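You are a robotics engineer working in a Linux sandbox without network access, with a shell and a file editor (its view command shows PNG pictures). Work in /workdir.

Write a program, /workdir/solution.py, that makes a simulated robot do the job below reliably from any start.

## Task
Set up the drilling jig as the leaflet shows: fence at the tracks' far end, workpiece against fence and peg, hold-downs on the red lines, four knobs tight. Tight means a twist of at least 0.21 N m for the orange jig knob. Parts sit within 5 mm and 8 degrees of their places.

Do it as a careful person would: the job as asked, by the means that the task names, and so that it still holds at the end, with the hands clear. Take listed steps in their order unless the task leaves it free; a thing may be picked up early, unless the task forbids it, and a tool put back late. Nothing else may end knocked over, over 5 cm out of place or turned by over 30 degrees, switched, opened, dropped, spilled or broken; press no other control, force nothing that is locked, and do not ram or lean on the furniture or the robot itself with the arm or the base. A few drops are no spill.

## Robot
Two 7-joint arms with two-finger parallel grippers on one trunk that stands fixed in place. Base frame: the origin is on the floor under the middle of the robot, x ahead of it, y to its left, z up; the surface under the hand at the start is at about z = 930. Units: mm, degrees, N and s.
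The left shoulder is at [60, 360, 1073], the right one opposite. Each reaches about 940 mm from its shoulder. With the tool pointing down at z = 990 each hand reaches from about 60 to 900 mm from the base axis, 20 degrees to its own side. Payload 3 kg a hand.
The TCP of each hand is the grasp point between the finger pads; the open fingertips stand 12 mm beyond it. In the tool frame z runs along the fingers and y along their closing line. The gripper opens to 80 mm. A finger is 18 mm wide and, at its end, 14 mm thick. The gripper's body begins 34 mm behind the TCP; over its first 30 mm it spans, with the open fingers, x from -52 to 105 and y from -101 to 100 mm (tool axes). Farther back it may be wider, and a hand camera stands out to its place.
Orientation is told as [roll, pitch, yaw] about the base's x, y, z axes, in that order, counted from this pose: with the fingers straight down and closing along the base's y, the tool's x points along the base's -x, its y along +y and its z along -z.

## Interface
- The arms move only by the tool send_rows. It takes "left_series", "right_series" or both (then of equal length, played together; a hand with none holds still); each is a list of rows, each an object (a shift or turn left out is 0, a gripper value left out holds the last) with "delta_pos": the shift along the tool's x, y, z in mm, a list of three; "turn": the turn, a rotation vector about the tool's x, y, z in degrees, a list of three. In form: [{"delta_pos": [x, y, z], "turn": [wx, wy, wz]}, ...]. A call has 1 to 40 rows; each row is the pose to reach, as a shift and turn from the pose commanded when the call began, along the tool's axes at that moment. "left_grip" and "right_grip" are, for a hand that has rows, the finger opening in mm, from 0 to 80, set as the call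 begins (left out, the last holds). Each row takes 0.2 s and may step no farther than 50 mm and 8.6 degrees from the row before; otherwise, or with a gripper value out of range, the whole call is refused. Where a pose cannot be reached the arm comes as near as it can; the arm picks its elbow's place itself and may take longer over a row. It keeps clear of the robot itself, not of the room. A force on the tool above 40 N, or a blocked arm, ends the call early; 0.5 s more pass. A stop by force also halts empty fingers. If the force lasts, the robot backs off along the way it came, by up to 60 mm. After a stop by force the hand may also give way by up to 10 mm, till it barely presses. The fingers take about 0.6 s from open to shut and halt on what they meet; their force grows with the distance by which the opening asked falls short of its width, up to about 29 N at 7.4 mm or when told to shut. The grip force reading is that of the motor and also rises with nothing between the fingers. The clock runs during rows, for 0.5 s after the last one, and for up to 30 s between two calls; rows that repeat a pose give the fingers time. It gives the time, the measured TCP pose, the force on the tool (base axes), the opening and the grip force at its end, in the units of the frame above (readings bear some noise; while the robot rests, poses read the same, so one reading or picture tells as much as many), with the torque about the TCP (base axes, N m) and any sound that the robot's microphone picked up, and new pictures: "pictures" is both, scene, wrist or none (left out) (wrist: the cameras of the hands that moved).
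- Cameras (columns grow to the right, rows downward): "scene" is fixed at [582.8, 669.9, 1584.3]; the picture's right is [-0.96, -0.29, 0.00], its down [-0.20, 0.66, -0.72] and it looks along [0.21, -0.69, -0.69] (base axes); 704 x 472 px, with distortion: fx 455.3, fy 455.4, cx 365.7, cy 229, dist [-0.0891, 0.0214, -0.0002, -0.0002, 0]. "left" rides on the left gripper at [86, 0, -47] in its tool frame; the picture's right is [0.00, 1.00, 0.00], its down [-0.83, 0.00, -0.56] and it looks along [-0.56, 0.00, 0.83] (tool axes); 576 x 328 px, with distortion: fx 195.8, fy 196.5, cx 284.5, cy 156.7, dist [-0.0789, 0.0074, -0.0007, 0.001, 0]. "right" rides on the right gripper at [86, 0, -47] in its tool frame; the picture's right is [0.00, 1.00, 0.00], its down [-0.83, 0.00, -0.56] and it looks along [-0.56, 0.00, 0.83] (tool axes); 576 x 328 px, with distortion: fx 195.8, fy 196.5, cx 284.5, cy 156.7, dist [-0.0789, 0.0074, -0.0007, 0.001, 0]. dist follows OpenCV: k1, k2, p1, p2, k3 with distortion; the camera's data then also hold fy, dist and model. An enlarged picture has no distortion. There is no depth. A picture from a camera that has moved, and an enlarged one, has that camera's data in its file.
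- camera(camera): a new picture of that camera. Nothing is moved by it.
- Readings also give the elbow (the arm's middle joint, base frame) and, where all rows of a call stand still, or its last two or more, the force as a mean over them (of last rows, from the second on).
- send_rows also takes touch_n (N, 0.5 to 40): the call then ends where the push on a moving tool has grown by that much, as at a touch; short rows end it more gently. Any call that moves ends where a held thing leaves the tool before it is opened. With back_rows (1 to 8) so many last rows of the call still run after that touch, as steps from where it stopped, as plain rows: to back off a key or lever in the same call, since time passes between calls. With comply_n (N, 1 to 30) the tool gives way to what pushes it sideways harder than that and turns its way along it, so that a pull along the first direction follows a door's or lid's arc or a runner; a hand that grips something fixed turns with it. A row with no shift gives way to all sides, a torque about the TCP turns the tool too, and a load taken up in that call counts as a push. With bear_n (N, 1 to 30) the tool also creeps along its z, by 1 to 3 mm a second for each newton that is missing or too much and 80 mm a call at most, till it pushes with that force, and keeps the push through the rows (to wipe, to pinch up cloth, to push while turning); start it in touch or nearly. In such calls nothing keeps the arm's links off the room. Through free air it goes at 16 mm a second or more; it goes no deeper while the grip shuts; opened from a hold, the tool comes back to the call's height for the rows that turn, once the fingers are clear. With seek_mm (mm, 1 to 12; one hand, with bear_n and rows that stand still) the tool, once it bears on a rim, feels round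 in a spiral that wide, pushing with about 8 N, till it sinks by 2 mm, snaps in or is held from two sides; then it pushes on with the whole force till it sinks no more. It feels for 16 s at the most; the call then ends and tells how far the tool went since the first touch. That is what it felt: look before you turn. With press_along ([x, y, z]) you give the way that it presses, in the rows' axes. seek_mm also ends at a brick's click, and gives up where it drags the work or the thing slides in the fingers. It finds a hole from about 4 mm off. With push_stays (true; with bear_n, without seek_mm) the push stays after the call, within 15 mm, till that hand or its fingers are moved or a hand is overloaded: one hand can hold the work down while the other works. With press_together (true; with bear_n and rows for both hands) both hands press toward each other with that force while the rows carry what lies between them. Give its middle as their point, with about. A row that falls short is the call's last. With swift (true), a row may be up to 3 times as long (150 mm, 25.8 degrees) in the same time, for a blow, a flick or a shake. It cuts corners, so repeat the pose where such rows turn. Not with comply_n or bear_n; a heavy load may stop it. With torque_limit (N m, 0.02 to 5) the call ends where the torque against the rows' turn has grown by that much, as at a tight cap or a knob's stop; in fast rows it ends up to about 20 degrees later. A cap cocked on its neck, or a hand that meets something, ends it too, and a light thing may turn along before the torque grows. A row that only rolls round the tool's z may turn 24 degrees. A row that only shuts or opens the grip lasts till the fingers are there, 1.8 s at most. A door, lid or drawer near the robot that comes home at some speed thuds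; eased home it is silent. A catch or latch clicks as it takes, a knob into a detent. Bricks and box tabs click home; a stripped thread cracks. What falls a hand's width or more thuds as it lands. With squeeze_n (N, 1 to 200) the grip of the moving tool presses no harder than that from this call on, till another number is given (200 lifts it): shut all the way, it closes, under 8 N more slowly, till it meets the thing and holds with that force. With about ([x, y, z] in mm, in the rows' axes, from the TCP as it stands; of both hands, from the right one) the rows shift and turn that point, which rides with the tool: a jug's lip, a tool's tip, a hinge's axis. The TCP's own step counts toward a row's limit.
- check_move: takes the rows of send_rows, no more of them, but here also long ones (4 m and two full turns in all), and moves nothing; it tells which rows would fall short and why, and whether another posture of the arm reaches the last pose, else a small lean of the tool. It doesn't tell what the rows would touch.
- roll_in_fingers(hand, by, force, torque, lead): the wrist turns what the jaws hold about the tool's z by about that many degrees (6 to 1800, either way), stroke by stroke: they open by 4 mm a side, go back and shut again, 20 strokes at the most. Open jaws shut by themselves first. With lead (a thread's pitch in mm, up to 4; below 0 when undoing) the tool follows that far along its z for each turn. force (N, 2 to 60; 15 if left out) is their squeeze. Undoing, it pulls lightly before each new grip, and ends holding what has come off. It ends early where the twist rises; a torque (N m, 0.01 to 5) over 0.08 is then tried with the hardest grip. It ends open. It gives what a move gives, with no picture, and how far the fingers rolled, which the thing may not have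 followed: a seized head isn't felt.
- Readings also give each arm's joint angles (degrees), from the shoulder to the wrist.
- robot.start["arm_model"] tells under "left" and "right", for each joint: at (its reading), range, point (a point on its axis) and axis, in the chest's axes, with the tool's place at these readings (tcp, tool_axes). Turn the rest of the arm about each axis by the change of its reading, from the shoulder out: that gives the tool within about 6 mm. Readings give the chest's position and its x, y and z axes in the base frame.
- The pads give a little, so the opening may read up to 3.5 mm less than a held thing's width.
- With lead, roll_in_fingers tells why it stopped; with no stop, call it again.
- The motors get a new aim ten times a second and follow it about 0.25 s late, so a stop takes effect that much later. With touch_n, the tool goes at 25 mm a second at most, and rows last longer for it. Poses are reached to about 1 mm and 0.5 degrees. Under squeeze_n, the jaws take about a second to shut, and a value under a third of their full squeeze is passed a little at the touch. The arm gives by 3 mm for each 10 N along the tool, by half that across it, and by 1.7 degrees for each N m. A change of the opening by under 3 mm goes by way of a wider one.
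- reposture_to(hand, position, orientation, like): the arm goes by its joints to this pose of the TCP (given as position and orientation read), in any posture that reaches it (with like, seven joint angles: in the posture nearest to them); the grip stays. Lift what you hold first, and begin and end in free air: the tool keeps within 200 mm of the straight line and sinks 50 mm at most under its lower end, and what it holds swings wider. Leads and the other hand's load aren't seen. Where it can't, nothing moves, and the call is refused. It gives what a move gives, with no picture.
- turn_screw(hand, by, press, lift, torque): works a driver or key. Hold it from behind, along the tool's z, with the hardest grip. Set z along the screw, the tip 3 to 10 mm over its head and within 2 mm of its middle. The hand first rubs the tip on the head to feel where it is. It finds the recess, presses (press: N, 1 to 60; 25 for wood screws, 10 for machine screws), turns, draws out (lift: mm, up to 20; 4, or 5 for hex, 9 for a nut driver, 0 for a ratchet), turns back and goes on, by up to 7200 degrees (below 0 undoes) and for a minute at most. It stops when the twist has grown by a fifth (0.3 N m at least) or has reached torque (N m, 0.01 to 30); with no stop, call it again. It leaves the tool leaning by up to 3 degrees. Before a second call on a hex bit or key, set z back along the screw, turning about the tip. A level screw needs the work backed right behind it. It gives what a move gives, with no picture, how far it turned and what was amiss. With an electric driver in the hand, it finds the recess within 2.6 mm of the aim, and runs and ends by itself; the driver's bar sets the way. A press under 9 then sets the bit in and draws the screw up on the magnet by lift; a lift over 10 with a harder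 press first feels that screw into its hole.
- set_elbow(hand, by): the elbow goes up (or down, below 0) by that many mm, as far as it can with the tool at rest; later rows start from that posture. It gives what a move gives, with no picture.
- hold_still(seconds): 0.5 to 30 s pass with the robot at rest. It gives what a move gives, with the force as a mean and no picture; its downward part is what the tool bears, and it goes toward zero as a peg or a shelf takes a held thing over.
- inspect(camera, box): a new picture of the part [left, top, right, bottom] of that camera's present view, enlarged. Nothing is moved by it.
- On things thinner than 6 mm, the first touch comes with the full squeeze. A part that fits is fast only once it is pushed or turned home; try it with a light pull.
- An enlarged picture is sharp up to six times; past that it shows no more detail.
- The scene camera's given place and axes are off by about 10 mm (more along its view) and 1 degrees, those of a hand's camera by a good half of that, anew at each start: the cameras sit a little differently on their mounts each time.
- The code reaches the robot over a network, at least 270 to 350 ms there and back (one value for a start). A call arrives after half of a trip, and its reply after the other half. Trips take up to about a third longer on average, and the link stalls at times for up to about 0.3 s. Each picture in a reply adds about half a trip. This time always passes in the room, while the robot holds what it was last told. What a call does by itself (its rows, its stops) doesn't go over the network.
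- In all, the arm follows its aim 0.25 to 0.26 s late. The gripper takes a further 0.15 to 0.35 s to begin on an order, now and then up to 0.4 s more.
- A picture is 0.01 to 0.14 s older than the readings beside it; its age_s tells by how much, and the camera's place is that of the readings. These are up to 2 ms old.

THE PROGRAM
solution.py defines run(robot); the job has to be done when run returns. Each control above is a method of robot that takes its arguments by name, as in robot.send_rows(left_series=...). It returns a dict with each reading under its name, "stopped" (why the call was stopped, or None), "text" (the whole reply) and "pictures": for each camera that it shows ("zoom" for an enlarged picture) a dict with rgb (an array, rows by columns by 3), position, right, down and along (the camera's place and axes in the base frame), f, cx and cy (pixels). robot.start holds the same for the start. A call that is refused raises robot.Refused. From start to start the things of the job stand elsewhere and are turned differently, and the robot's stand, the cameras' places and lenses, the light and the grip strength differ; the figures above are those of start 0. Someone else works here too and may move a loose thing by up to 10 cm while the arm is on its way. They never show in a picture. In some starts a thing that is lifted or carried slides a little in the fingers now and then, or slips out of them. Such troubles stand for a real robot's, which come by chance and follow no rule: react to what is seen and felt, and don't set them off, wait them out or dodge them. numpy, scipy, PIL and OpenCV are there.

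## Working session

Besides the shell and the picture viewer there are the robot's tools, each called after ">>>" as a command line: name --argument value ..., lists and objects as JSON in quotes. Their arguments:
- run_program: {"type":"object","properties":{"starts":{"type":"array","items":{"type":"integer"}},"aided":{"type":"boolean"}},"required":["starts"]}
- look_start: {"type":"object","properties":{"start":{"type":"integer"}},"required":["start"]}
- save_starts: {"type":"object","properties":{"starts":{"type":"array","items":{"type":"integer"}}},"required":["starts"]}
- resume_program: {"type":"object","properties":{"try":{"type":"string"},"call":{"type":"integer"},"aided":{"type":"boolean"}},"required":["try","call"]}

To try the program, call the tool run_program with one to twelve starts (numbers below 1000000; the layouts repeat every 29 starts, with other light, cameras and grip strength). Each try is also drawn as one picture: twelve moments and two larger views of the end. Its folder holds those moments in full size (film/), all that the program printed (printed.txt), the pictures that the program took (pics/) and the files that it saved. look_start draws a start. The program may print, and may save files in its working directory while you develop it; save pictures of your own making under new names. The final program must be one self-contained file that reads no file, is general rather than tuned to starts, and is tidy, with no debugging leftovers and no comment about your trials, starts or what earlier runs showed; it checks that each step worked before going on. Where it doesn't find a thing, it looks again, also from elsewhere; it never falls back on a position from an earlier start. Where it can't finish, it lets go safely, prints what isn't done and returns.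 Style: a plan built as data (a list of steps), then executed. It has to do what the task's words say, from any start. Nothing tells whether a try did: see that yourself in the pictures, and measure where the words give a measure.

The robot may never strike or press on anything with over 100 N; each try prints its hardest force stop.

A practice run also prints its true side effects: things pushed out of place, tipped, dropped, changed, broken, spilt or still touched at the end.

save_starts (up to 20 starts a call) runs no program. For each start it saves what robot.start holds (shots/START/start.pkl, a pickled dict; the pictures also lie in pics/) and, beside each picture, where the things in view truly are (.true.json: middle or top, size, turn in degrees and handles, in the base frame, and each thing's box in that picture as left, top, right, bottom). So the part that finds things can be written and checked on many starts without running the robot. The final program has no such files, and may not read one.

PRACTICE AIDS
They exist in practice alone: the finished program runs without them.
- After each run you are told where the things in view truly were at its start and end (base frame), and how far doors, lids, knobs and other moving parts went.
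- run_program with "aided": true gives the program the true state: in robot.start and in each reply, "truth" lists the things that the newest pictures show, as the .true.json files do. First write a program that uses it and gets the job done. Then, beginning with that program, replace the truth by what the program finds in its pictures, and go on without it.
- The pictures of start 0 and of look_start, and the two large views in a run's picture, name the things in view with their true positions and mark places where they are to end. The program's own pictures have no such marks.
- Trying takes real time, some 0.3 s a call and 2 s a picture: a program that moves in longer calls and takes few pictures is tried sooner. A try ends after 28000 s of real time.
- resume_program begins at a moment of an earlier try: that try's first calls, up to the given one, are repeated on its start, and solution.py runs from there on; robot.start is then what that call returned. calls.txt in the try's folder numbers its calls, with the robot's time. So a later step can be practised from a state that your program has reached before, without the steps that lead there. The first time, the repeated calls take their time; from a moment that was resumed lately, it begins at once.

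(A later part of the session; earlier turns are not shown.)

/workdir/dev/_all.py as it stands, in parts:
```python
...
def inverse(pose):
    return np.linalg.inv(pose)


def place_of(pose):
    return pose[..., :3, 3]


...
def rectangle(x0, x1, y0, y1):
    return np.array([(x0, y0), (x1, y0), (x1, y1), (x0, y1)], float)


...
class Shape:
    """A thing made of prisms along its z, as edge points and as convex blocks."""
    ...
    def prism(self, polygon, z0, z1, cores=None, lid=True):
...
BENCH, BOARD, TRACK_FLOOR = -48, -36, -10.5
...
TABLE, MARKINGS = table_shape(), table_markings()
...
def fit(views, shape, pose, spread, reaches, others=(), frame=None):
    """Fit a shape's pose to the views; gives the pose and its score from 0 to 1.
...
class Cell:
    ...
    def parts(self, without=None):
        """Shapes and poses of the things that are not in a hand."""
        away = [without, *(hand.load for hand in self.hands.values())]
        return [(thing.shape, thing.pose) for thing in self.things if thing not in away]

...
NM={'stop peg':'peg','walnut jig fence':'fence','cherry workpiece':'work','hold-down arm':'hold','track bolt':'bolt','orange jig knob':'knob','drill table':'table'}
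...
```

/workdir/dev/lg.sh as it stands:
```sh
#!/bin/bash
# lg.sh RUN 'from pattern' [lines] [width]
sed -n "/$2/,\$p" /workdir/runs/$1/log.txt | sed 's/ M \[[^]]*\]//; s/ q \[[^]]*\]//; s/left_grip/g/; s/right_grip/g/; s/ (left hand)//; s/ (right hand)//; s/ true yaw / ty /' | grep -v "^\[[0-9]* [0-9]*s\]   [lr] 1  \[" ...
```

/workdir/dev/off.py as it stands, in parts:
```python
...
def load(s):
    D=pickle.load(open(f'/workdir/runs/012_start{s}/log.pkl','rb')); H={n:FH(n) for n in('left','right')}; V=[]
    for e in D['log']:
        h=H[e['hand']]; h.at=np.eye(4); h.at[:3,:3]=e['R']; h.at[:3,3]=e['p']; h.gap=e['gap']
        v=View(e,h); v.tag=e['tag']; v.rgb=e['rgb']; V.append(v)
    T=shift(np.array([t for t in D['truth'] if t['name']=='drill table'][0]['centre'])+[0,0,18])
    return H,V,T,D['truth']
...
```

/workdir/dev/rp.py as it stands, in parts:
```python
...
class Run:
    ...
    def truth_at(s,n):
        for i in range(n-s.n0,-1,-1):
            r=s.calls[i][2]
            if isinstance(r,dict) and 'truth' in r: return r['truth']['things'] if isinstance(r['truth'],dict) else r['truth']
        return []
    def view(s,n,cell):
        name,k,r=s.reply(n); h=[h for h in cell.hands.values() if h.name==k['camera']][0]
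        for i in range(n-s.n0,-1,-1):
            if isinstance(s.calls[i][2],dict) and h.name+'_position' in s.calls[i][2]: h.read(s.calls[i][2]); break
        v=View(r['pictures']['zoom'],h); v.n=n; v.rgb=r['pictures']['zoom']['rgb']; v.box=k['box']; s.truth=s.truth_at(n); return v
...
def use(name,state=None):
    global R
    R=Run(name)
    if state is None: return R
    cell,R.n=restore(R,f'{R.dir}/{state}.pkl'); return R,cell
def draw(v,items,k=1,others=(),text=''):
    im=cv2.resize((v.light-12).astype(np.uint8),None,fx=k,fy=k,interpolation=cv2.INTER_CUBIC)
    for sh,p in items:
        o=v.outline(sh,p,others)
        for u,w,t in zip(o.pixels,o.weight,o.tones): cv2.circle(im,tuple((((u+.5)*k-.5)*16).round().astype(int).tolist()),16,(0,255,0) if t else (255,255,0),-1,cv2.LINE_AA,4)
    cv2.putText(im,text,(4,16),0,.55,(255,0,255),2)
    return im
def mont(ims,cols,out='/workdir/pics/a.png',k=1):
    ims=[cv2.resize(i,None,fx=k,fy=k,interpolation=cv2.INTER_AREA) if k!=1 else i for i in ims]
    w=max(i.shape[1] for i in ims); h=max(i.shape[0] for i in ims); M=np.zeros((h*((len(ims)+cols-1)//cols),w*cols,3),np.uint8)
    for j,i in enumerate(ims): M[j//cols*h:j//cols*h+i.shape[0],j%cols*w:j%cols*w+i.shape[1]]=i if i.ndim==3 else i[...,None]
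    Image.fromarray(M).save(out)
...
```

```bash
cd /workdir; grep -a "^\[3\(0[89]\|[1-6][0-9]\) " runs/022_start56/log.txt | sed "s/{'swift': True, //; s/'torque_limit': 0.15, //; s/'right_grip'//" | cut -c1-150 | awk 'NR<12 || NR>50'; cd dev; python3 - <<'E'
from rp import *
r=use('022_start56')
print(r.calls[367][2]['text'][:500])
for n in (307,360,366,367,369,371,373,385):
    print(n,[(NM.get(t['name'],t['name']),t['centre'],t['yaw']) for t in r.truth_at(n) if t['name'] in('drill table','orange jig knob') and t['centre'][2]>955])
E
```

```text
[308 646s]   r 20 {: 42.8} [821.6, -101.9, 1064.1] [-0.1, -20.4, 37.0] F [-0.8, -0.7, 0.4] M [0.03, 0.01, 0.01] g 42.7 q [4, 40, 20, 69, -8, 53, -16] 
[309 649s]   r 8 {'touch_n': 5} [822.6, -102.0, 1032.8] [-0.1, -20.3, 37.1] F [-0.1, 1.3, -0.3] M [-0.01, 0.02, -0.03] g 42.7 q [4, 42, 20, 71, -8, 50
[310 650s]   r 1  [822.7, -102.0, 1033.2] [-0.1, -20.4, 37.1] F [-1.1, 1.1, 0.8] M [-0.02, 0.01, 0.05] g 42.7 q [4, 42, 20, 71, -8, 50, -16]  
[311 651s]   r 1  [822.2, -103.1, 1034.3] [0.0, -19.9, 37.1] F [0.4, -0.8, -0.4] M [0.01, 0.02, 0.02] g 42.7 q [4, 42, 20, 71, -8, 50, -16]  
[312 653s]   r 1 {: 0.0} [822.2, -103.1, 1034.1] [0.0, -19.9, 37.1] F [-0.3, -0.4, -0.4] M [0.01, -0.01, -0.02] g 30.0 q [4, 42, 20, 71, -8, 50, -16] 
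[313 655s]   r 5 : 0.0} [821.1, -102.3, 1033.9] [-0.2, -20.1, -22.6] F [-0.7, -1.0, 0.0] M [-0.03, 0.03, 0.03] g 30.0 q [22, 43, -2, 65, -15, 59, 50] 
[314 657s]   r 4 : 42.8} [821.2, -102.7, 1034.8] [-0.3, -19.5, 37.8] F [-0.6, 0.3, 0.8] M [0.01, 0.0, 0.0] g 42.8 q [5, 41, 19, 71, -7, 51, -17]  
[315 659s]   r 5 : 0.0} [820.9, -101.6, 1034.5] [-0.1, -19.7, -22.5] F [-0.4, -0.7, -0.3] M [-0.05, 0.01, -0.01] g 29.1 q [23, 43, -2, 64, -14, 59, 50
[316 661s]   r 4 : 42.8} [821.3, -102.8, 1034.3] [-0.1, -19.8, 37.6] F [0.2, -0.5, 0.8] M [0.04, 0.03, 0.04] g 42.6 q [4, 42, 20, 71, -8, 51, -16]  
[317 664s]   r 5 : 0.0} [820.8, -101.3, 1034.8] [-0.1, -19.9, -22.6] F [-1.2, 0.4, 0.2] M [0.05, 0.03, -0.03] g 29.7 q [22, 43, -1, 64, -15, 59, 50]  
[318 666s]   r 4 : 42.8} [821.0, -101.8, 1034.7] [0.0, -19.6, 37.3] F [0.5, -0.3, 0.5] M [0.0, -0.01, 0.0] g 42.5 q [5, 41, 19, 71, -7, 51, -16]  
[358 757s]   r 4 : 42.8} [819.9, -101.1, 1030.2] [0.1, -19.7, 37.1] F [0.4, -0.8, 0.7] M [-0.01, -0.02, 0.02] g 42.5 q [8, 41, 14, 72, -3, 50, -18]  
[359 760s]   r 5 : 0.0} [819.6, -102.3, 1030.0] [-0.4, -20.2, -22.7] F [0.4, -3.3, 0.4] M [-0.19, 0.04, 0.05] g 29.6 q [26, 43, -7, 66, -11, 58, 49]  
[360 762s]   r 4 : 42.8} [820.3, -102.0, 1029.9] [-0.2, -19.9, 37.5] F [-0.8, 0.9, 0.3] M [-0.01, -0.03, -0.03] g 42.1 q [8, 41, 14, 72, -3, 50, -19] 
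[361 764s]   r 5 : 0.0} [819.9, -102.7, 1030.1] [-0.7, -20.1, -22.8] F [1.4, -4.0, 0.5] M [-0.26, -0.05, 0.01] g 29.4 q [26, 43, -8, 65, -11, 58, 49] 
[362 767s]   r 4 : 42.8} [819.1, -101.0, 1029.2] [0.0, -19.8, 37.5] F [-0.1, -0.1, 0.4] M [-0.01, -0.01, -0.01] g 43.3 q [8, 40, 13, 72, -2, 50, -19] 
[363 770s]   r 5 : 0.0} [819.4, -101.8, 1029.3] [-0.5, -20.4, -22.7] F [0.0, -4.4, 1.0] M [-0.18, -0.03, 0.06] g 29.7 q [27, 43, -8, 66, -11, 57, 49] 
[364 772s]   r 4 : 42.8} [819.1, -99.4, 1028.6] [-0.1, -19.7, 37.5] F [-0.2, 0.9, -1.0] M [-0.05, -0.02, -0.01] g 42.3 q [9, 41, 13, 72, -2, 50, -19] 
[365 774s]   r 5 : 0.0} [819.4, -101.7, 1028.9] [-0.7, -20.3, -22.8] F [1.6, -3.7, 1.0] M [-0.22, -0.07, 0.06] g 29.4 q [27, 43, -8, 66, -10, 58, 49] 
[366 776s]   r 4 : 42.8} [819.4, -101.4, 1029.2] [0.0, -20.0, 37.3] F [0.0, -0.7, 0.1] M [0.05, 0.03, 0.01] g 42.7 q [9, 40, 13, 72, -2, 49, -19]  
[367 778s]   r 5 : 0.0} [820.0, -101.8, 1029.2] [0.4, -19.8, 19.3] F [0.0, 0.3, 0.6] M [0.05, -0.04, 0.01] g 29.5 q [14, 39, 6, 73, -4, 48, 1] stopped
[367 778s] TROUBLE the right hand did not get there: stopped in row 4 (right hand): the force on the tool passed its limit at 40 N (the readings are f
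[368 780s]   r 1 {: 42.8} [820.3, -102.6, 1029.1] [0.4, -19.8, 19.3] F [-0.2, 0.5, 0.6] M [0.01, -0.01, -0.01] g 43.4 q [14, 39, 6, 74, -4, 48, 1]  
[369 782s]   r 2  [820.4, -102.6, 1059.9] [0.4, -19.8, 19.3] F [-0.6, -1.0, 0.3] M [-0.02, -0.01, 0.03] g 43.4 q [14, 38, 6, 71, -4, 51, 1]  
clock: 778.2
left_position: [401.0, 422.0, 1119.0]
left_orientation: [0.4, -0.2, -0.2]
left_force: [-0.1, -0.2, 0.3]
left_moment: [0.03, 0.01, -0.01]
left_finger_gap: 79.6
left_grip_force: 0.0
left_joint angles: [-15.6, -38.7, 4.6, 147.4, 2.7, 71.0, -13.1]
left_elbow: [-65.6, 317.5, 1369.2]
right_position: [820.0, -101.8, 1029.2]
right_orientation: [0.4, -19.8, 19.3]
right_force: [0.0, 0.3, 0.6]
right_moment: [0.05, -0.04, 0.01]
right_finger_gap: 29.5
right_grip_force: 37.2
right_joint angles: [
307 [('knob', [822.0, -102.0, 1027.0], 127.0), ('table', [725.0, -13.0, 960.0], -83.0)]
360 [('knob', [818.0, -102.0, 1022.0], 127.0), ('table', [725.0, -13.0, 960.0], -83.0)]
366 [('knob', [817.0, -102.0, 1021.0], -53.0), ('table', [725.0, -13.0, 960.0], -83.0)]
367 [('knob', [818.0, -102.0, 1021.0], -71.0), ('table', [725.0, -13.0, 960.0], -83.0)]
369 [('knob', [818.0, -102.0, 1021.0], -72.0), ('table', [725.0, -13.0, 960.0], -83.0)]
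371 [('knob', [818.0, -102.0, 1021.0], -72.0), ('table', [725.0, -13.0, 960.0], -83.0)]
373 [('knob', [818.0, -102.0, 1021.0], -72.0), ('table', [725.0, -13.0, 960.0], -83.0)]
385 [('knob', [818.0, -102.0, 1021.0], -72.0), ('table', [725.0, -13.0, 960.0], -83.0)]
```

```bash
cd /workdir; grep -ah STROKE runs/022_*/log.txt | awk '{print $5,$7}' | sort | uniq -c | tr '\n' ';'; echo; dev/lg.sh 022_start45 'STEP 9' 900 200 | grep -a "measure\|TROUBLE\|STEP\|\] table\|STROKE" | grep -av "True work" | sed 's/ yaw.*ERR/ ERR/; s/ tilt 0//' | cut -c1-150; cd dev; python3 - <<'E'
from rp import *
r=use('022_start45')
for n in (846,918,962,990,1000,1030,1060,1075,1090,1105,1110):
    print(n,[(NM.get(t['name'],t['name']),t['centre']) for t in r.truth_at(n) if t['name'] in('drill table','track bolt') and t['centre'][0]<800])
E
```

```text
      1 120 10;      1 120 20;      5 180 0;     12 240 0;      6 60 10;      1 60 20;      1 60 40;
[434 947s] === STEP 9 table back in its place
[438 950s] measure True peg 437 0.76 [765.2 164.7 980.7] ERR [ 0.2 -0.3  0.7] ty -38.0 rel [ 48.41  72.89 -19.98]
[448 970s] table [753.4  88.8 960.2] ERR [-0.6 -0.2  0.2] ty -89.0
[451 975s] measure True peg 450 0.79 [799.6 163.  980.7] ERR [-0.4 -0.   0.7] ty -41.0 rel [ 47.63  73.07 -19.98]
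[462 994s] table [750.3  88.7 960.2] ERR [-3.7 -0.3  0.2] ty -89.0
[465 998s] measure True peg 464 0.81 [800.  163.2 980.7] ERR [0.  0.2 0.7] ty -44.0 rel [ 47.68  72.91 -19.98]
[476 1016s] table [749.4  89.4 960.2] ERR [-4.6  0.4  0.2] ty -89.0
[479 1020s] measure True peg 478 0.82 [799.8 162.7 980.7] ERR [-0.2  0.7  0.7] ty -44.0 rel [ 47.25  72.7  -19.98]
[490 1039s] table [749.5  89.  960.2] ERR [-4.5  0.   0.2] ty -89.0
[490 1039s] === STEP 10 left clamp bolt
[512 1090s] measure True bolt 511 0.71 [657.9 187.1 991.7] ERR [-0.1  0.1 -0.3] ty 91.0 rel [-90.53  99.67 -10.5 ]
[521 1111s] measure True bolt 520 0.79 [768.  189.1 991.7] ERR [-0.   0.1 -0.3] ty 91.0 rel [ 18.65 100.05 -10.5 ]
[521 1111s] === STEP 11 right clamp bolt
[560 1208s] measure True bolt 559 0.83 [662.  -12.  991.7] ERR [ 0.   1.  -0.3] ty -89.0 rel [-91.06 -99.25 -10.5 ]
[570 1235s] measure True bolt 569 0.76 [772.8 -10.4 991.7] ERR [-0.2  0.6 -0.3] ty -89.0 rel [ 17.15 -99.36 -10.5 ]
[580 1258s] measure True bolt 579 0.77 [775.  -10.2 991.7] ERR [-1.   0.8 -0.3] ty -89.0 rel [ 19.22 -99.07 -10.5 ]
[580 1258s] === STEP 12 workpiece
[661 1416s] TROUBLE the workpiece does not lie against fence and peg
[719 1526s] TROUBLE the workpiece does not lie against fence and peg
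[725 1540s] table [747.2  88.9 960.2] ERR [-6.8 -0.1  0.2] ty -89.0
[780 1657s] TROUBLE the workpiece does not lie against fence and peg
[837 1762s] TROUBLE the workpiece does not lie against fence and peg
[843 1775s] table [747.   88.9 960.2] ERR [-7.  -0.1  0.2] ty -89.0
[846 1782s] === STEP 13 left hold-down
[849 1785s] measure True bolt 848 0.79 [767.9 188.6 991.7] ERR [-0.1 -0.4 -0.3] ty 91.0 rel [ 22.6   99.59 -10.5 ]
[856 1817s] TROUBLE the fingers met something on the way down
[861 1828s] measure True bolt 860 0.72 [769.  189.3 991.7] ERR [ 1.   0.3 -0.3] ty 91.0 rel [ 23.99  99.98 -10.5 ]
[868 1859s] TROUBLE the fingers met something on the way down
[875 1873s] table [745.8  88.4 960.2] ERR [-8.2 -0.6  0.2] ty -89.0
[878 1877s] measure True bolt 877 0.71 [768.  189.2 991.7] ERR [ 0.   0.2 -0.3] ty 91.0 rel [ 24.09 100.06 -10.5 ]
[918 1973s] measure True hold 917 0.73 [763.5 179.1 994.1] ERR [-0.5 -0.9  0.1] ty 91.0 rel [19.28 99.28 -0.  ]
[918 1973s] === STEP 14 right hold-down
[921 1978s] measure True bolt 920 0.74 [774.3 -11.1 991.7] ERR [-0.7 -0.1 -0.3] ty -90.0 rel [  26.77 -100.32  -10.5 ]
[938 1991s] TROUBLE no hand gets at it
[941 2005s] measure True bolt 940 0.74 [774.6 -10.2 991.7] ERR [-0.4  0.8 -0.3] ty -90.0 rel [ 27.12 -99.42 -10.5 ]
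[962 2054s] measure True hold 961 0.69 [766.7  -1.6 994.1] ERR [-0.3  0.4  0.1] ty -89.0 rel [ 18.81 -99.41   0.  ]
[962 2054s] === STEP 15 right clamp knob
[965 2058s] measure True bolt 964 0.78 [768.  -10.7 991.7] ERR [-1.   0.3 -0.3] ty -90.0 rel [ 19.51 -99.61 -10.5 ]
[990 2108s] measure True knob 989 0.74 [ 768.9  -10.8 1027.6] ERR [-0.1  0.2  0.6] ty 136.0 rel [ 19.77 -99.68  38.46]
[990 2108s] STROKE right 120 lean 20
[1030 2219s] === STEP 16 left clamp knob
[1035 2230s] measure True bolt 1034 0.89 [765.  188.3 991.7] ERR [ 1.  -0.7 -0.3] ty 91.0 rel [ 19.31  99.77 -10.5 ]
[1078 2326s] measure True knob 1077 0.75 [ 765.5  189.2 1027.3] ERR [0.5 0.2 0.3] ty 106.0 rel [20.06 99.93 38.12]
[1078 2326s] STROKE left 240 lean 0
846 [('bolt', [775.0, -11.0, 992.0]), ('bolt', [768.0, 189.0, 992.0]), ('table', [754.0, 89.0, 960.0])]
918 [('bolt', [775.0, -11.0, 992.0]), ('bolt', [764.0, 189.0, 992.0]), ('table', [754.0, 89.0, 960.0])]
962 [('bolt', [769.0, -11.0, 992.0]), ('bolt', [764.0, 189.0, 992.0]), ('table', [754.0, 89.0, 960.0])]
990 [('bolt', [769.0, -11.0, 992.0]), ('bolt', [764.0, 189.0, 992.0]), ('table', [754.0, 89.0, 960.0])]
1000 [('bolt', [769.0, -11.0, 992.0]), ('bolt', [764.0, 189.0, 992.0]), ('table', [754.0, 89.0, 960.0])]
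1030 [('bolt', [768.0, -11.0, 993.0]), ('bolt', [764.0, 189.0, 992.0]), ('table', [754.0, 89.0, 960.0])]
1060 [('bolt', [768.0, -11.0, 993.0]), ('bolt', [764.0, 189.0, 992.0]), ('table', [754.0, 89.0, 960.0])]
1075 [('bolt', [768.0, -11.0, 993.0]), ('bolt', [765.0, 189.0, 992.0]), ('table', [754.0, 89.0, 960.0])]
1090 [('bolt', [768.0, -11.0, 993.0]), ('bolt', [766.0, 189.0, 992.0]), ('table', [754.0, 89.0, 960.0])]
1105 [('bolt', [768.0, -11.0, 993.0]), ('bolt', [765.0, 189.0, 993.0]), ('table', [754.0, 89.0, 960.0])]
1110 [('bolt', [768.0, -11.0, 993.0]), ('bolt', [765.0, 189.0, 993.0])]
```

```bash
cd /workdir; grep -a "refit\|\] table" runs/022_start45/log.txt | sed -n '/^\[43/,$p' | sed 's/ yaw.*ERR//; s/ true.*//' | awk '{print $1,$(NF-2),$(NF-1)}' | tr -d '[]' | tr '\n' ';'; cd dev; cat > t34.py <<'E'
import rp
from rp import *
r,cell=use('022_start45','state10'); r.quiet=True
ims=[]
for n in (462,512,521,849):
    v=r.view(n,cell); ims.append(draw(v,[(TABLE,cell.table)],1.3,cell.parts(),str(n)))
mont(ims,2)
E
python3 t34.py
```

```text
438 -0.1 0.5;448 -0.6 -0.2;451 -0.6 -0.1;462 -3.7 -0.3;465 -0.4 0.4;476 -4.6 0.4;479 -0.1 0.1;490 -4.5 0.;492 -4.7 0.1;512 -3.7 0.1;521 -2.9 -0.3;523 -4.9 -0.4;560 -2.7 -0.1;570 -0.1 -0.3;580 0.1 -0.5;582 -0.3 0.1;604 0.1 -0.2;615 0. -0.2;625 0.1 -0.3;636 0.5 -0.4;646 0.4 -0.2;655 0.4 -0.1;665 0.4 0.2;674 -0.3 -0.1;686 -0. -0.1;696 0.5 -0.3;705 0.3 -0.2;714 0.1 0.1;725 -6.8 -0.1;728 -6.6 -0.4;737 -5.6 0.2;746 -3.2 0.1;756 -0.3 0.1;766 0. -0.2;775 -0.4 -0.2;784 0.4 0.;794 0.1 -0.2;803 0.1 -0.1;812 0.1 -0.3;823 0.2 -0.5;832 0.1 -0.1;843 -7. -0.1;846 -7. -0.1;849 -7. -0.4;861 -7.1 -0.1;875 -8.2 -0.6;878 -8.1 -0.3;918 -8.1 -0.6;921 -8. -0.2;941 -8.2 -0.3;962 -7.6 -0.5;965 -7.1 -0.4;990 -6.6 -0.5;1035 -6.6 -0.8;1078 -6.8 -0.1;
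```

View /workdir/pics/a.png

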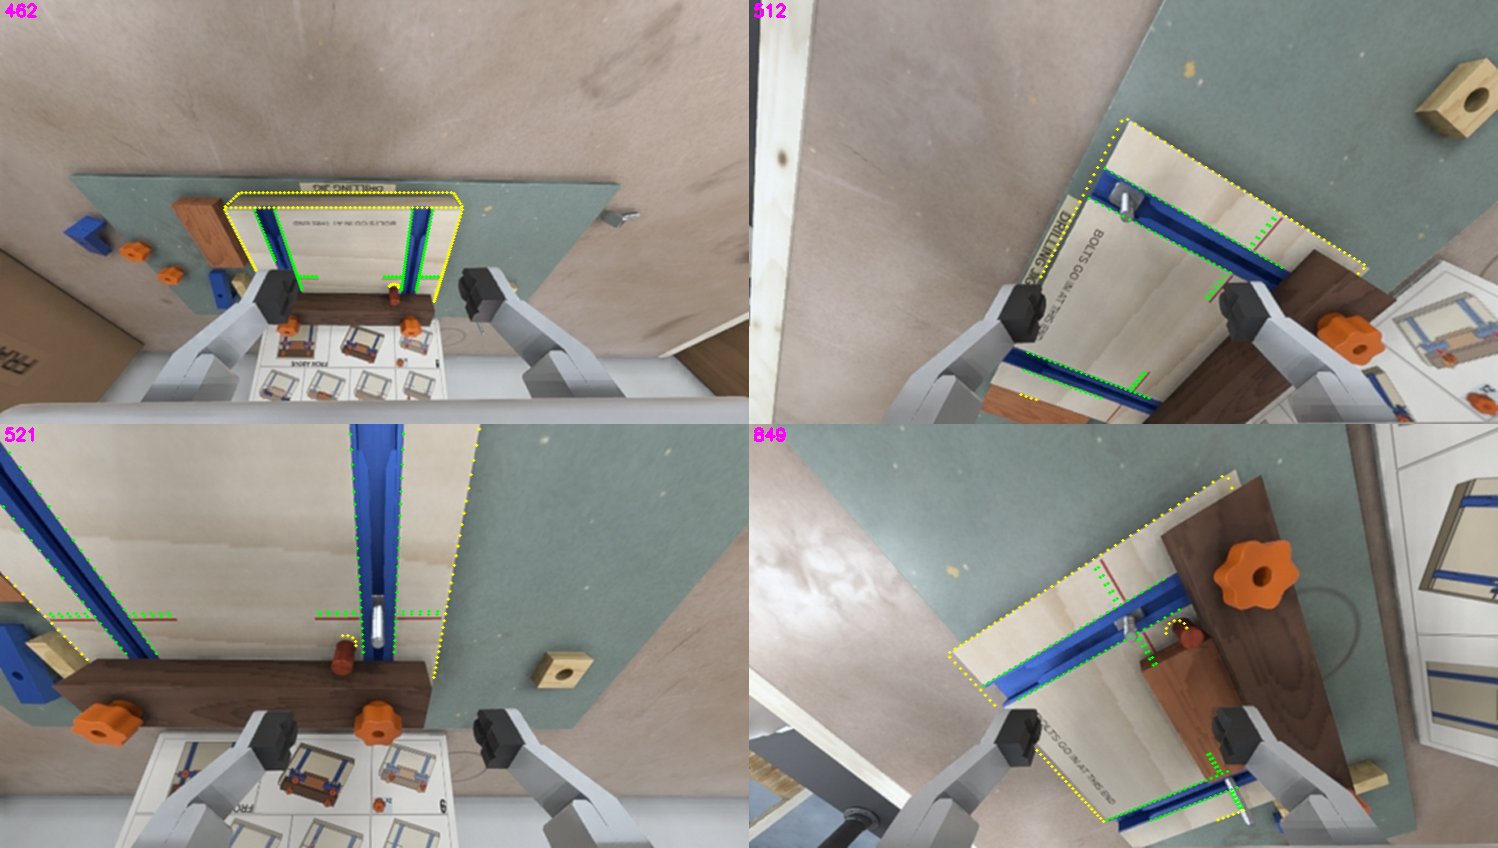

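```bash
cd /workdir; dev/lg.sh 022_start45 'STEP 9' 45 200 | grep -av "refit" | cut -c1-170 | head -34; dev/lg.sh 022_start45 'STEP 13' 30 200 | cut -c1-170 | sed -n '5,16p'
```

```text
[434 947s] === STEP 9 table back in its place
[435 948s]   l 2  [797.8, 195.9, 1056.7] [-0.4, -0.2, -23.9] F [0.3, 0.4, -0.2] g 42.4  
[436 950s]   l 3 {'g': 80.0} [771.8, 164.4, 1060.6] [0.0, 0.1, -23.9] F [-0.1, 0.0, -0.1] g 79.7  
[438 950s] measure True peg 437 0.76 [765.2 164.7 980.7] yaw -25.5 tilt 0.1 ERR [ 0.2 -0.3  0.7] ty -38.0 tilt 0 rel [ 48.41  72.89 -19.98]
[439 950s] PICK peg left cost 8.1 lean 0>0 final True tcp [-4.33 -2.5  44.5 ]
[440 955s]   l 9 {'g': 28.0} [761.2, 164.6, 1032.6] [-0.1, 0.1, 4.9] F [-1.1, -0.3, 1.1] g 27.8  
[441 955s] confirm peg [765.2 164.7 980.7] yaw -25.4 tilt 0.1 ERR [ 0.2 -0.3  0.7] ty -38.0 tilt 0
[442 958s]   l 8 {'touch_n': 5} [760.2, 164.4, 1002.6] [-0.1, 0.2, 4.8] F [0.0, 0.1, -0.7] g 27.8  
[443 960s]   l 1 {'g': 0.0} [760.2, 164.3, 1002.8] [-0.1, 0.1, 4.8] F [0.5, -0.2, 0.3] g 14.6  
[444 963s]   l 15 {'touch_n': 34} [799.9, 162.4, 1004.3] [-0.1, 0.1, 4.1] F [-17.9, 3.7, 5.0] g 14.6  
[445 966s]   l 1 {'g': 28.0} [799.4, 163.1, 1004.4] [-0.1, 0.0, 4.0] F [-1.9, 1.0, 0.4] g 28.8  
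[446 967s]   l 4  [804.0, 163.2, 1056.6] [0.0, -0.1, 4.8] F [0.1, 0.0, 0.6] g 28.5  
[447 970s]   l 9 {'g': 80.0} [571.5, 103.7, 1134.3] [0.1, -0.3, 6.7] F [0.1, -0.1, -0.3] g 79.9  
[448 970s] table [753.4  88.8 960.2] yaw 1.3 tilt 0.0 ERR [-0.6 -0.2  0.2] ty -89.0 tilt 0
[449 975s]   l 11 {'g': 80.0} [805.7, 168.3, 1059.3] [0.1, -0.1, 6.7] F [-0.4, -0.4, -0.2] g 79.9  
[451 975s] measure True peg 450 0.79 [799.6 163.  980.7] yaw -25.1 tilt 0.1 ERR [-0.4 -0.   0.7] ty -41.0 tilt 0 rel [ 47.63  73.07 -19.98]
[452 975s] PICK peg left cost 8.1 lean 0>0 final True tcp [-4.33 -2.5  44.5 ]
[453 979s]   l 6 {'g': 28.0} [793.9, 164.6, 1033.2] [0.1, -0.1, 5.2] F [0.3, 0.2, 0.5] g 28.0  
[454 979s] confirm peg [799.7 162.9 980.7] yaw -26.2 tilt 0.1 ERR [-0.3 -0.1  0.7] ty -41.0 tilt 0
[455 982s]   l 8 {'touch_n': 5} [794.5, 163.0, 1001.3] [0.1, -0.1, 3.7] F [0.5, 0.7, 0.2] g 28.0  
[457 985s]   l 1 {'g': 0.0} [794.3, 162.5, 1002.5] [-0.4, -0.3, 3.7] F [-0.1, 0.6, 0.2] g 14.6  
[458 986s]   l 3 {'touch_n': 34} [799.5, 162.7, 1003.4] [-0.2, 0.2, 3.6] F [-17.2, 0.7, 2.5] g 14.7  
[459 989s]   l 1 {'g': 28.0} [798.8, 162.6, 1003.4] [-0.2, 0.1, 3.6] F [-0.9, -0.1, -0.1] g 27.7  
[460 991s]   l 2  [804.4, 162.1, 1037.7] [0.0, -0.2, 3.9] F [0.5, 0.3, -0.2] g 27.7  
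[461 994s]   l 9 {'g': 80.0} [565.6, 125.7, 1133.2] [-0.5, -0.1, 1.4] F [0.3, 0.0, -0.2] g 79.9  
[462 994s] table [750.3  88.7 960.2] yaw 1.3 tilt 0.0 ERR [-3.7 -0.3  0.2] ty -89.0 tilt 0
[463 998s]   l 11 {'g': 80.0} [804.2, 165.9, 1060.5] [-0.4, 0.1, 1.4] F [-0.7, -0.3, 0.9] g 79.9  
[465 998s] measure True peg 464 0.81 [800.  163.2 980.7] yaw -26.3 tilt 0.1 ERR [0.  0.2 0.7] ty -44.0 tilt 0 rel [ 47.68  72.91 -19.98]
[466 998s] PICK peg left cost 8.1 lean 0>0 final True tcp [-4.33 -2.5  44.5 ]
[467 1002s]   l 6 {'g': 28.0} [794.4, 163.4, 1034.5] [-0.4, 0.1, 3.8] F [-0.9, -0.3, 0.5] g 27.4  
[468 1002s] confirm peg [800.1 163.1 980.7] yaw -26.7 tilt 0.1 ERR [0.1 0.1 0.7] ty -44.0 tilt 0
[469 1005s]   l 8 {'touch_n': 5} [795.7, 163.8, 1004.7] [-0.4, 0.1, 3.3] F [0.4, -0.1, 0.1] g 27.4  
[471 1008s]   l 1 {'g': 0.0} [795.8, 162.5, 1003.3] [-0.3, -0.3, 3.3] F [-0.6, 0.5, 1.1] g 14.4  
[472 1010s]   l 3 {'touch_n': 34} [799.2, 162.1, 1003.5] [0.0, 0.3, 3.2] F [-15.2, 2.7, 2.5] g 14.4  
[850 1794s]   l 19  [398.4, 420.9, 1121.1] [0.1, 0.1, -0.2] F [1.1, -0.7, -0.7] g 80.0  
[851 1800s]   r 23 {'g': 80.0} [816.0, -149.7, 1010.6] [0.2, 14.9, 149.5] F [0.2, 0.7, -0.4] g 80.1  
[852 1800s] locate hold [852] 0.71 [ 841.4 -160.2  950.2] yaw 179.5 tilt 16.1 ERR [-1.6 -0.2  1.2] ty -1.0 tilt 16
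[852 1800s] locate hold [852, 46] 0.56 [ 841.6 -160.3  950.7] yaw 179.5 tilt 16.1 ERR [-1.4 -0.3  1.7] ty -1.0 tilt 16
[852 1800s] relocate True hold 0.71 [ 841.4 -160.2  950.2] yaw 179.5 tilt 16.1 ERR [-1.6 -0.2  1.2] ty -1.0 tilt 16
[853 1800s] PICK hold right cost 18.8 lean 6>6 final False tcp [17.48  0.   28.75]
[854 1814s]   r 23 {'g': 34.333333333333336} [829.7, -159.7, 989.6] [0.1, -6.1, -0.4] F [-0.5, 0.4, -0.4] g 34.6  
[855 1814s] confirm hold [ 841.4 -160.2  950.2] yaw 179.5 tilt 16.1 ERR [-1.6 -0.2  1.2] ty -1.0 tilt 16
[856 1817s]   r 8 {'touch_n': 5} [829.8, -159.7, 975.0] [0.1, -6.1, -0.3] F [0.7, 0.4, 0.2] g 34.6 stopped in row 6: TOUCH 
[856 1817s] TROUBLE the fingers met something on the way down
[857 1822s]   r 19  [400.2, -422.4, 1120.5] [-0.2, 0.0, 0.0] F [0.2, -0.7, -0.6] g 34.6  
[858 1823s]    set_elbow right [400.2, -422.3, 1120.6] [-75.9, -381.8, 1366.9] [2, -39, -10, 147, -7, 72, -4] None clock: 1823.2 left_position: [398.4, 421.0, 1121.0] lef
```

```bash
cd /workdir/dev; cat > t34.py <<'E'
import rp
from rp import *
r,cell=use('022_start45','state13'); r.quiet=True
ims=[]
b=Shape(pitch=4).prism(rectangle(50,170,-214,-200),BOARD,BOARD+20)
for n in (852,855,46):
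    v=r.view(n,cell); ims.append(draw(v,[(b,cell.board[1])],1.3,(),str(n)))
mont(ims,2)
print([t for t in r.truth_at(852)])
E
python3 t34.py | cut -c1-1500
```

```text
[{'name': 'stop peg', 'centre': [801.0, 163.0, 980.0], 'size': [16.0, 16.0, 45.0], 'yaw': -44.0, 'tilt': 0, 'foot_top_z': [958.0, 1003.0]}, {'name': 'walnut jig fence', 'centre': [839.0, 90.0, 994.0], 'size': [280.0, 50.0, 32.0], 'yaw': -90.0, 'tilt': 0, 'foot_top_z': [978.0, 1010.0]}, {'name': 'cherry workpiece', 'centre': [786.0, 90.0, 988.0], 'size': [130.0, 56.0, 20.0], 'yaw': 90.0, 'tilt': 0, 'foot_top_z': [978.0, 998.0]}, {'name': 'hold-down arm', 'centre': [727.0, -335.0, 937.0], 'size': [82.0, 24.0, 32.0], 'yaw': 150.0, 'tilt': 16, 'foot_top_z': [911.0, 964.0]}, {'name': 'hold-down arm', 'centre': [843.0, -160.0, 949.0], 'size': [82.0, 24.0, 32.0], 'yaw': -1.0, 'tilt': 16, 'foot_top_z': [923.0, 976.0]}, {'name': 'track bolt', 'centre': [775.0, -11.0, 992.0], 'size': [19.0, 24.0, 49.0], 'yaw': -90.0, 'tilt': 0, 'foot_top_z': [967.0, 1017.0]}, {'name': 'track bolt', 'centre': [838.0, 190.0, 993.0], 'size': [19.0, 24.0, 49.0], 'yaw': -89.0, 'tilt': 0, 'foot_top_z': [968.0, 1017.0]}, {'name': 'track bolt', 'centre': [768.0, 189.0, 992.0], 'size': [19.0, 24.0, 49.0], 'yaw': 91.0, 'tilt': 0, 'foot_top_z': [967.0, 1017.0]}, {'name': 'track bolt', 'centre': [839.0, -10.0, 993.0], 'size': [19.0, 24.0, 49.0], 'yaw': 88.0, 'tilt': 0, 'foot_top_z': [968.0, 1017.0]}, {'name': 'orange jig knob', 'centre': [839.0, -10.0, 1021.0], 'size': [30.0, 35.0, 22.0], 'yaw': -13.0, 'tilt': 0, 'foot_top_z': [1010.0, 1032.0]}, {'name': 'orange jig knob', 'centre': [838.0, 190.0, 1021.0], 'size':
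```

View /workdir/pics/a.png

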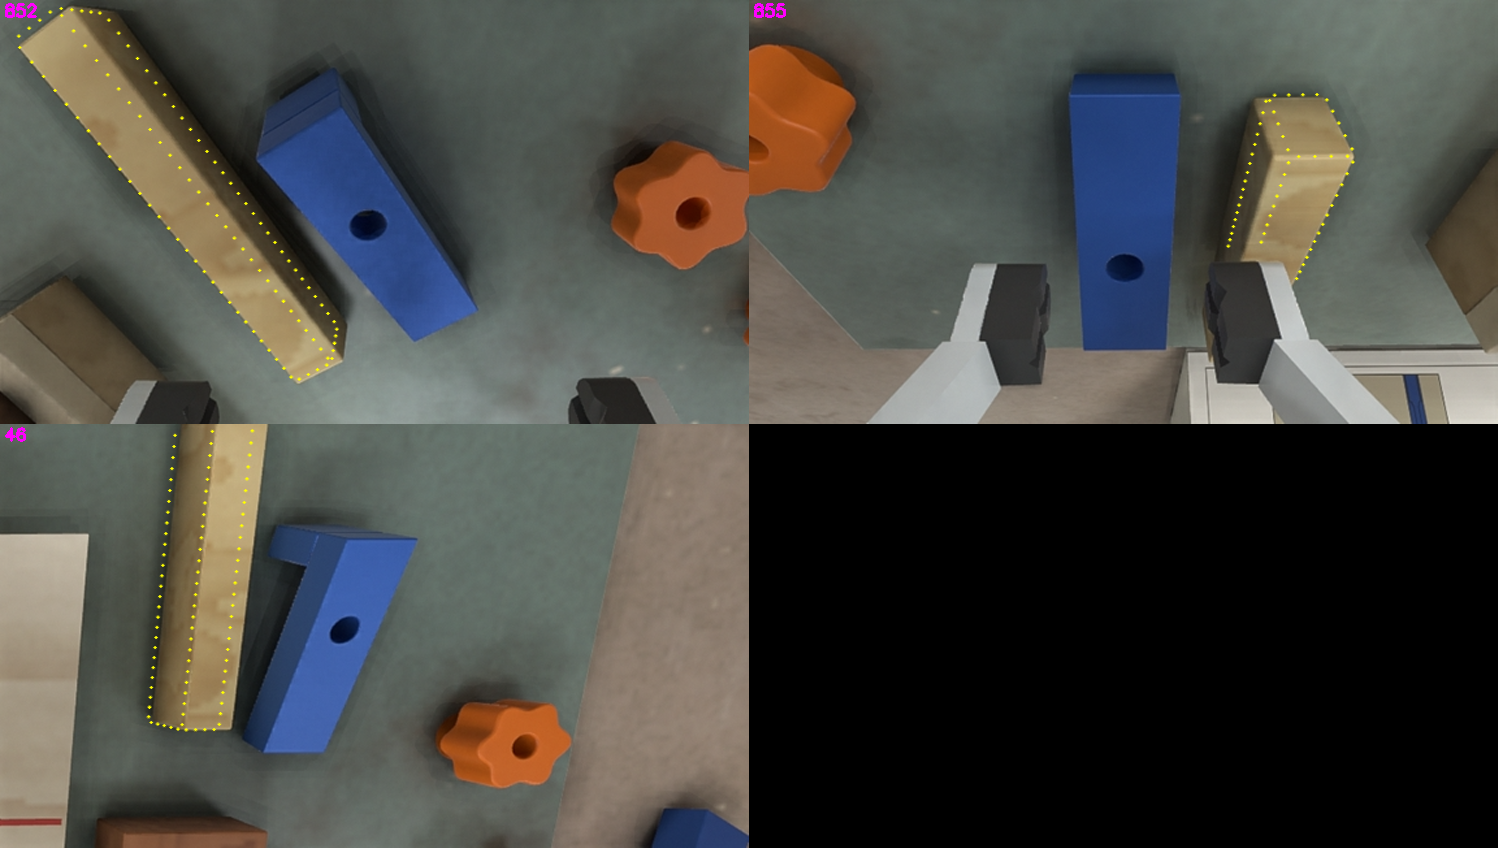

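```bash
cd /workdir/dev; cat > t34.py <<'E'
import rp
from rp import *
r,cell=use('022_start45','state13'); r.quiet=True
vs=[r.view(n,cell) for n in (852,855,46)]
res=[]
for y0 in (-216,-217,-218,-219,-220):
  for y1 in (-199,-200,-201,-202):
    for h in (18,19,20,21,22):
        b=Shape(pitch=4).prism(rectangle(50,170,y0,y1),BOARD,BOARD+h)
        p,s=fit(vs,b,cell.board[1],(.5,.01,.01,.01,.01,.01),(1.2,.8),cell.parts()); res.append((round(s,3),y0,y1,h))
print(sorted(res)[-4:])
vs=[r.view(n,cell) for n in (521,512)]
res=[]
for w in (16,18,20,22):
    for h in (12,14,16,18,20):
        b=Shape(pitch=4).prism(rectangle(90-w,90+w,295-w,295+w),BOARD,BOARD+h)
        p,s=fit(vs,b,cell.board[1],(3,3,.01,.01,.01,.01),(3,2,1.2,.8),cell.parts()); res.append((round(s,3),w,h,tuple(place_of(inverse(cell.board[1])@p).round(1))))
print(sorted(res)[-3:])
E
python3 t34.py | cut -c1-1500
```

```text
[(np.float64(0.546), -218, -202, 22), (np.float64(0.554), -218, -200, 21), (np.float64(0.562), -218, -202, 21), (np.float64(0.632), -218, -201, 21)]
[(np.float64(0.645), 18, 16, (np.float64(-1.2), np.float64(-1.4), np.float64(0.0))), (np.float64(0.807), 20, 12, (np.float64(0.7), np.float64(0.8), np.float64(-0.0))), (np.float64(0.839), 20, 14, (np.float64(-0.1), np.float64(0.1), np.float64(0.0)))]
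```

```bash
cd /workdir; dev/lg.sh 022_start42 'STEP 6' 90 200 | grep -av "refit" | cut -c1-150 | sed -n '7,32p'; echo ------; grep -a "^\[\(57[3-9]\|580\) " runs/022_start37/log.txt | sed 's/ M \[[^]]*\]//; s/ q \[[^]]*\]//' | cut -c1-170; echo -----;  grep -a "^\[\(63[5-9]\|640\) " runs/022_start39/log.txt | sed 's/ M \[[^]]*\]//' | cut -c1-190
```

```text
[195 436s] locate fence [195] 0.65 [756.8 229.8 958.1] yaw 90.8 tilt 0.0 ERR [-0.2 -0.2  0.1] ty 1.0 tilt 0
[195 436s] locate fence [195, 43] 0.75 [757.  230.1 958.1] yaw 90.8 tilt 0.0 ERR [-0.   0.1  0.1] ty 1.0 tilt 0
[197 436s] relocate True fence 0.65 [756.7 230.2 958.1] yaw 90.8 tilt 0.0 ERR [-0.3  0.2  0.1] ty 1.0 tilt 0
[197 436s] PUSH fence [1.   0.01 0.  ] 30.0
[198 449s]   l 30 {'g': 0.0} [597.9, 227.6, 969.7] [0.3, 0.2, 0.6] F [-1.0, -0.4, -0.5] g 0.0  
[199 451s]   l 5 {'touch_n': 4} [598.4, 227.7, 957.9] [0.2, 0.2, 0.6] F [0.3, -0.8, 0.2] g 0.0  
[200 453s]   l 9 {'touch_n': 5} [611.2, 228.7, 957.3] [0.2, 0.1, 0.6] F [0.2, -0.2, 0.7] g 0.0 stopped in row 5: TOUCH 
[201 454s]   l 2  [606.6, 228.0, 961.3] [0.2, 0.1, 0.6] F [1.2, -0.3, -0.5] g 0.0  
[202 457s]   l 3  [606.7, 229.1, 1002.3] [0.2, 0.2, 0.6] F [0.0, -0.3, 0.0] g 0.0  
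[203 459s]   l 6 {'g': 80.0} [749.6, 236.6, 1047.0] [-0.3, 0.0, 1.0] F [0.1, 0.1, 0.3] g 80.0  
[204 459s] locate fence [204] 0.73 [762.4 229.7 959.4] yaw 90.6 tilt 0.3 ERR [-2.6  0.7  1.4] ty 1.0 tilt 0
[206 459s] relocate True fence 0.73 [762.8 229.7 959.4] yaw 90.6 tilt 0.3 ERR [-2.2  0.7  1.4] ty 1.0 tilt 0
[206 459s] PUSH fence [1.   0.01 0.  ] 30.0
[207 466s]   l 10 {'g': 0.0} [603.7, 227.0, 970.7] [-0.3, 0.0, 1.0] F [-0.7, -0.1, 0.4] g 0.0  
[208 468s]   l 5 {'touch_n': 4} [602.9, 227.9, 957.9] [-0.3, 0.0, 1.0] F [-0.1, 0.3, -0.8] g 0.0  
[211 473s]   l 9 {'touch_n': 5} [622.2, 228.7, 958.1] [0.2, -0.1, 0.6] F [-0.1, 0.7, 0.8] g 0.0 stopped in row 7: TOUCH 
[212 474s]   l 2  [618.8, 228.3, 962.3] [0.2, -0.1, 0.6] F [0.8, -0.3, 0.8] g 0.0  
[213 476s]   l 3  [618.4, 228.3, 1003.0] [0.2, -0.1, 0.6] F [-0.2, 0.1, 0.1] g 0.0  
[214 478s]   l 6 {'g': 80.0} [762.5, 235.6, 1050.5] [0.0, 0.4, 0.5] F [-0.1, 0.9, 0.1] g 80.1  
[215 478s] locate fence [215] 0.79 [774.9 229.  958.1] yaw 90.5 tilt 0.0 ERR [-1.1  0.   0.1] ty 0.0 tilt 0
[217 478s] relocate True fence 0.79 [776.  228.9 958.1] yaw 90.4 tilt 0.0 ERR [ 0.  -0.1  0.1] ty 0.0 tilt 0
[217 478s] PUSH fence [1.   0.01 0.  ] 30.0
[218 485s]   l 10 {'g': 0.0} [617.8, 227.3, 970.1] [-0.1, 0.2, 0.5] F [-0.2, 0.3, 0.2] g 0.0  
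[219 487s]   l 5 {'touch_n': 4} [617.4, 228.2, 956.6] [-0.1, 0.3, 0.5] F [0.0, -0.1, -0.2] g 0.0  
[220 489s]   l 9 {'touch_n': 5} [627.3, 227.9, 957.3] [-0.2, 0.2, 0.5] F [-0.1, -1.6, 0.0] g 0.0 stopped in row 4: TOUCH 
[221 490s]   l 2  [623.4, 228.4, 961.3] [-0.2, 0.2, 0.5] F [-0.4, -0.1, 0.3] g 0.0  
------
[573 1250s] locate hold [573] 0.58 [ 764.8 -184.6  956.1] yaw -70.2 tilt 32.7 ERR [0.8 0.4 2.1] true yaw 109.0 tilt 33
[573 1250s] locate hold [573, 47] 0.57 [ 764.9 -184.5  956.6] yaw -70.0 tilt 33.6 ERR [0.9 0.5 2.6] true yaw 109.0 tilt 33
[573 1250s] relocate True hold 0.58 [ 764.9 -184.5  956.6] yaw -70.0 tilt 33.6 ERR [0.9 0.5 2.6] true yaw 109.0 tilt 33
[574 1250s] PICK hold right cost 6.8 lean 12>0 final True tcp [32.  0. 35.]
[575 1259s]   r 4 {'right_grip': 36.0} [772.3, -209.8, 999.1] [0.2, 11.9, -69.8] F [0.3, 0.1, -0.9] g 36.1  
[576 1259s] confirm hold [ 764.9 -184.6  956.6] yaw -70.4 tilt 33.6 ERR [0.9 0.4 2.6] true yaw 109.0 tilt 33
[577 1262s]   r 8 {'touch_n': 5} [771.8, -208.4, 968.4] [0.1, 11.9, -70.3] F [0.5, -0.3, 0.0] g 36.1  
[578 1263s]   r 2  [769.7, -210.8, 969.4] [0.2, 11.9, -70.3] F [1.2, -0.2, 0.2] g 36.1  
[579 1265s]   r 1 {'right_grip': 0.0} [768.1, -211.6, 975.4] [0.0, 11.8, -69.8] F [-7.7, -2.0, 9.9] g 11.5  
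[580 1267s]   r 1 {'right_grip': 36.1} [768.7, -211.7, 974.5] [0.0, 11.8, -69.7] F [-0.2, 0.5, -0.1] g 36.2  
[580 1267s] TROUBLE the fingers did not find the part
-----
[635 1358s]   r 1 {'right_grip': 24.8} [647.2, 58.1, 997.0] [0.2, -0.1, 149.7] F [0.1, 0.0, -0.2] g 24.7 q [25, 36, 14, 79, -9, 67, -110]  
[635 1358s] released
[636 1369s]   r 24  [400.6, -419.3, 1120.9] [0.3, -0.1, -0.3] F [0.3, -0.5, -0.1] g 24.7 q [-7, -39, -3, 147, -2, 72, -8]  
[637 1373s]   l 17 {'left_grip': 80.0} [670.0, 28.4, 1067.5] [0.2, 15.1, -30.3] F [-0.2, 0.2, 0.1] g 80.0 q [-130, -48, 138, 54, 26, 102, -13]  
[638 1373s] locate hold [638] 0.70 [658.7  40.4 989.6] yaw 149.3 tilt 87.4 ERR [ 0.7  0.4 -0.4] true yaw -31.0 tilt 90
[638 1373s] relocate True hold 0.70 [658.7  40.4 989.6] yaw 149.3 tilt 87.4 ERR [ 0.7  0.4 -0.4] true yaw -31.0 tilt 90
[639 1373s] PICK hold left cost 61.9 lean 51>40 final False tcp [17.3   9.29 25.8 ]
[640 1389s]   l 29 {'left_grip': 23.9} [657.3, 49.4, 1036.2] [10.2, 43.9, 167.0] F [0.6, 0.0, -0.3] g 24.1 q [-132, -15, 165, 122, 45, -2, -208]  
[640 1389s] TROUBLE the left hand did not get there: out of reach
```

```bash
cd /workdir; ls runs/022_start42 | head -40 | tr '\n' ' '; ls runs/022_start42/film | head -20 | tr '\n' ' '; cat dev/truth.py | head -30; tail -3 runs/022_start42/calls.txt; df -h /workdir | tail -1; du -sh runs
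```

```text
calls.txt film film.png log.txt pics printed.txt replies.pkl solution.py state0.pkl state1.pkl state10.pkl state11.pkl state12.pkl state13.pkl state14.pkl state15.pkl state16.pkl state17.pkl state2.pkl state3.pkl state4.pkl state5.pkl state6.pkl state7.pkl state8.pkl state9.pkl 00_0s.png 01_51s.png 02_104s.png 03_191s.png 04_305s.png 05_478s.png 06_739s.png 07_921s.png 08_1140s.png 09_1406s.png 10_1738s.png 11_2128s.png import json,glob,numpy as np
def truth(s):
    th={}
    for f in glob.glob(f'/workdir/shots/{s}/pics/*.true.json'):
        for t in json.load(open(f))['things']:
            th[(t['name'],tuple(t['centre']))]=t
    return list(th.values())
if __name__=='__main__':
    ab={'stop peg':'P','walnut jig fence':'F','cherry workpiece':'W','hold-down arm':'H','track bolt':'B','orange jig knob':'K'}
    for s in range(29):
        T=truth(s); tb=[t for t in T if t['name']=='drill table'][0]['centre']
        out=[]
        for k in ab:
            for t in T:
                if t['name']==k:
                    c=t['centre']; out.append(f"{ab[k]}({c[0]-tb[0]:.0f},{c[1]-tb[1]:.0f},{c[2]:.0f} y{t['yaw']:.0f}"+(f" T{t['tilt']}" if t['tilt'] else '')+')')
        print(s,tb[:2],' '.join(out))
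966 2124.3 s send_rows
967 2125.7 s set_elbow
968 2127.4 s send_rows
/dev/vda        252G  4.3G   77G   6% /
2.8G	runs
```

```bash
cd /workdir/dev; cat > fin.py <<'E'
"""final places relative to the table, from the last truths of aided runs"""
import sys,glob,pickle,os,numpy as np
NM={'stop peg':'P','walnut jig fence':'F','cherry workpiece':'W','hold-down arm':'H','track bolt':'B','orange jig knob':'K','drill table':'T'}
GO={'P':[(48,73.3)],'F':[(85.5,0)],'W':[(32.5,.3)],'H':[(20,91.1),(20,-91.1)],'K':[(85.5,100),(85.5,-100),(20,100),(20,-100)]}
for d in sorted(sum((glob.glob(f'/workdir/runs/{a}*') for a in sys.argv[1:]),[])):
    f=open(d+'/replies.pkl','rb'); T=[]
    while True:
        try: c=pickle.load(f)
        except EOFError: break
        if isinstance(c[2],dict) and 'truth' in c[2]: t=c[2]['truth']; T.append(t['things'] if isinstance(t,dict) else t)
    tab=[t for ts in T for t in ts if t['name']=='drill table']; t0,tab=tab[0],tab[-1]
    a=np.radians(tab['yaw']+90); Rm=np.array([[np.cos(a),np.sin(a)],[-np.sin(a),np.cos(a)]]); out=[]
    for k,gs in GO.items():
        for g in gs:
            best=None
            for ts in T[-60:]:
                for t in ts:
                    if NM.get(t['name'])==k:
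                        e=Rm@(np.array(t['centre'][:2])-tab['centre'][:2])-g
                        if np.linalg.norm(e)<20: best=(e,t)
            out.append(k+('-' if best is None else f"({best[0][0]:.0f},{best[0][1]:.0f}"+(f" {(best[1]['yaw']-tab['yaw']+45)%90-45:.0f}°" if k in 'FWH' else f" z{best[1]['centre'][2]:.0f}")+')'))
    print(os.path.basename(d),'T',np.subtract(tab['centre'],t0['centre'])[:2],tab['yaw']+90,' '.join(out).replace('-0,','0,').replace(',-0 ',',0 ').replace(' z1021',''))
E
python3 fin.py 022_start29 022_start33 022_start37 022_start39 022_start42 022_start45 020_start2 020_start9
```

```text
020_start2 T [1. 0.] 0.0 P(0,0 z980) F(0,0 0°) W(0,0 0°) H(2,-1 0°) H(-2,-1 0°) K(0,-1) K(-2,-1) K(2,-1) K(-2,0)
020_start9 T [0. 0.] 0.0 P(1,0 z980) F(-2,0 0°) W(-2,0 0°) H(1,-1 2°) H(0,0 0°) K(0,0) K(0,0) K(2,0) K(0,0)
022_start29 T [1. 0.] 0.0 P(0,1 z980) F(0,0 0°) W(0,1 0°) H(-1,1 0°) H(0,1 0°) K(-2,1) K(0,0) K(-1,0) K(0,0)
022_start33 T [1. 0.] 0.0 P(0,1 z980) F(0,0 0°) W(-2,1 0°) H(-1,0 1°) H(-2,0 0°) K(0,0) K(-2,0) K(-2,0) K(-1,0)
022_start37 T [1. 0.] 0.0 P(0,1 z980) F(0,0 0°) W(-2,1 0°) H(0,0 0°) H(-3,0 -1°) K(0,0) K(-2,0) K(0,0) K(-4,0)
022_start39 T [0. 0.] 0.0 P(0,0 z980) F(-2,-1 0°) W(-2,1 -1°) H(0,-1 -1°) H(-2,0 0°) K(-2,-1) K(-2,-1) K(0,0) K(-2,0)
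022_start42 T [0. 0.] 0.0 P(1,1 z980) F(0,0 -1°) W(0,1 -1°) H(0,0 -1°) H(-1,0 -1°) K(0,0) K(-2,0) K(0,0) K(-1,0)
022_start45 T [-6. -1.] 1.0 P(0,1 z980) F(0,0 -1°) W(0,0 -1°) H(-7,0 -2°) H(-8,1 2°) K(0,0) K(-2,0) K(-7,0) K(-8,0)
```

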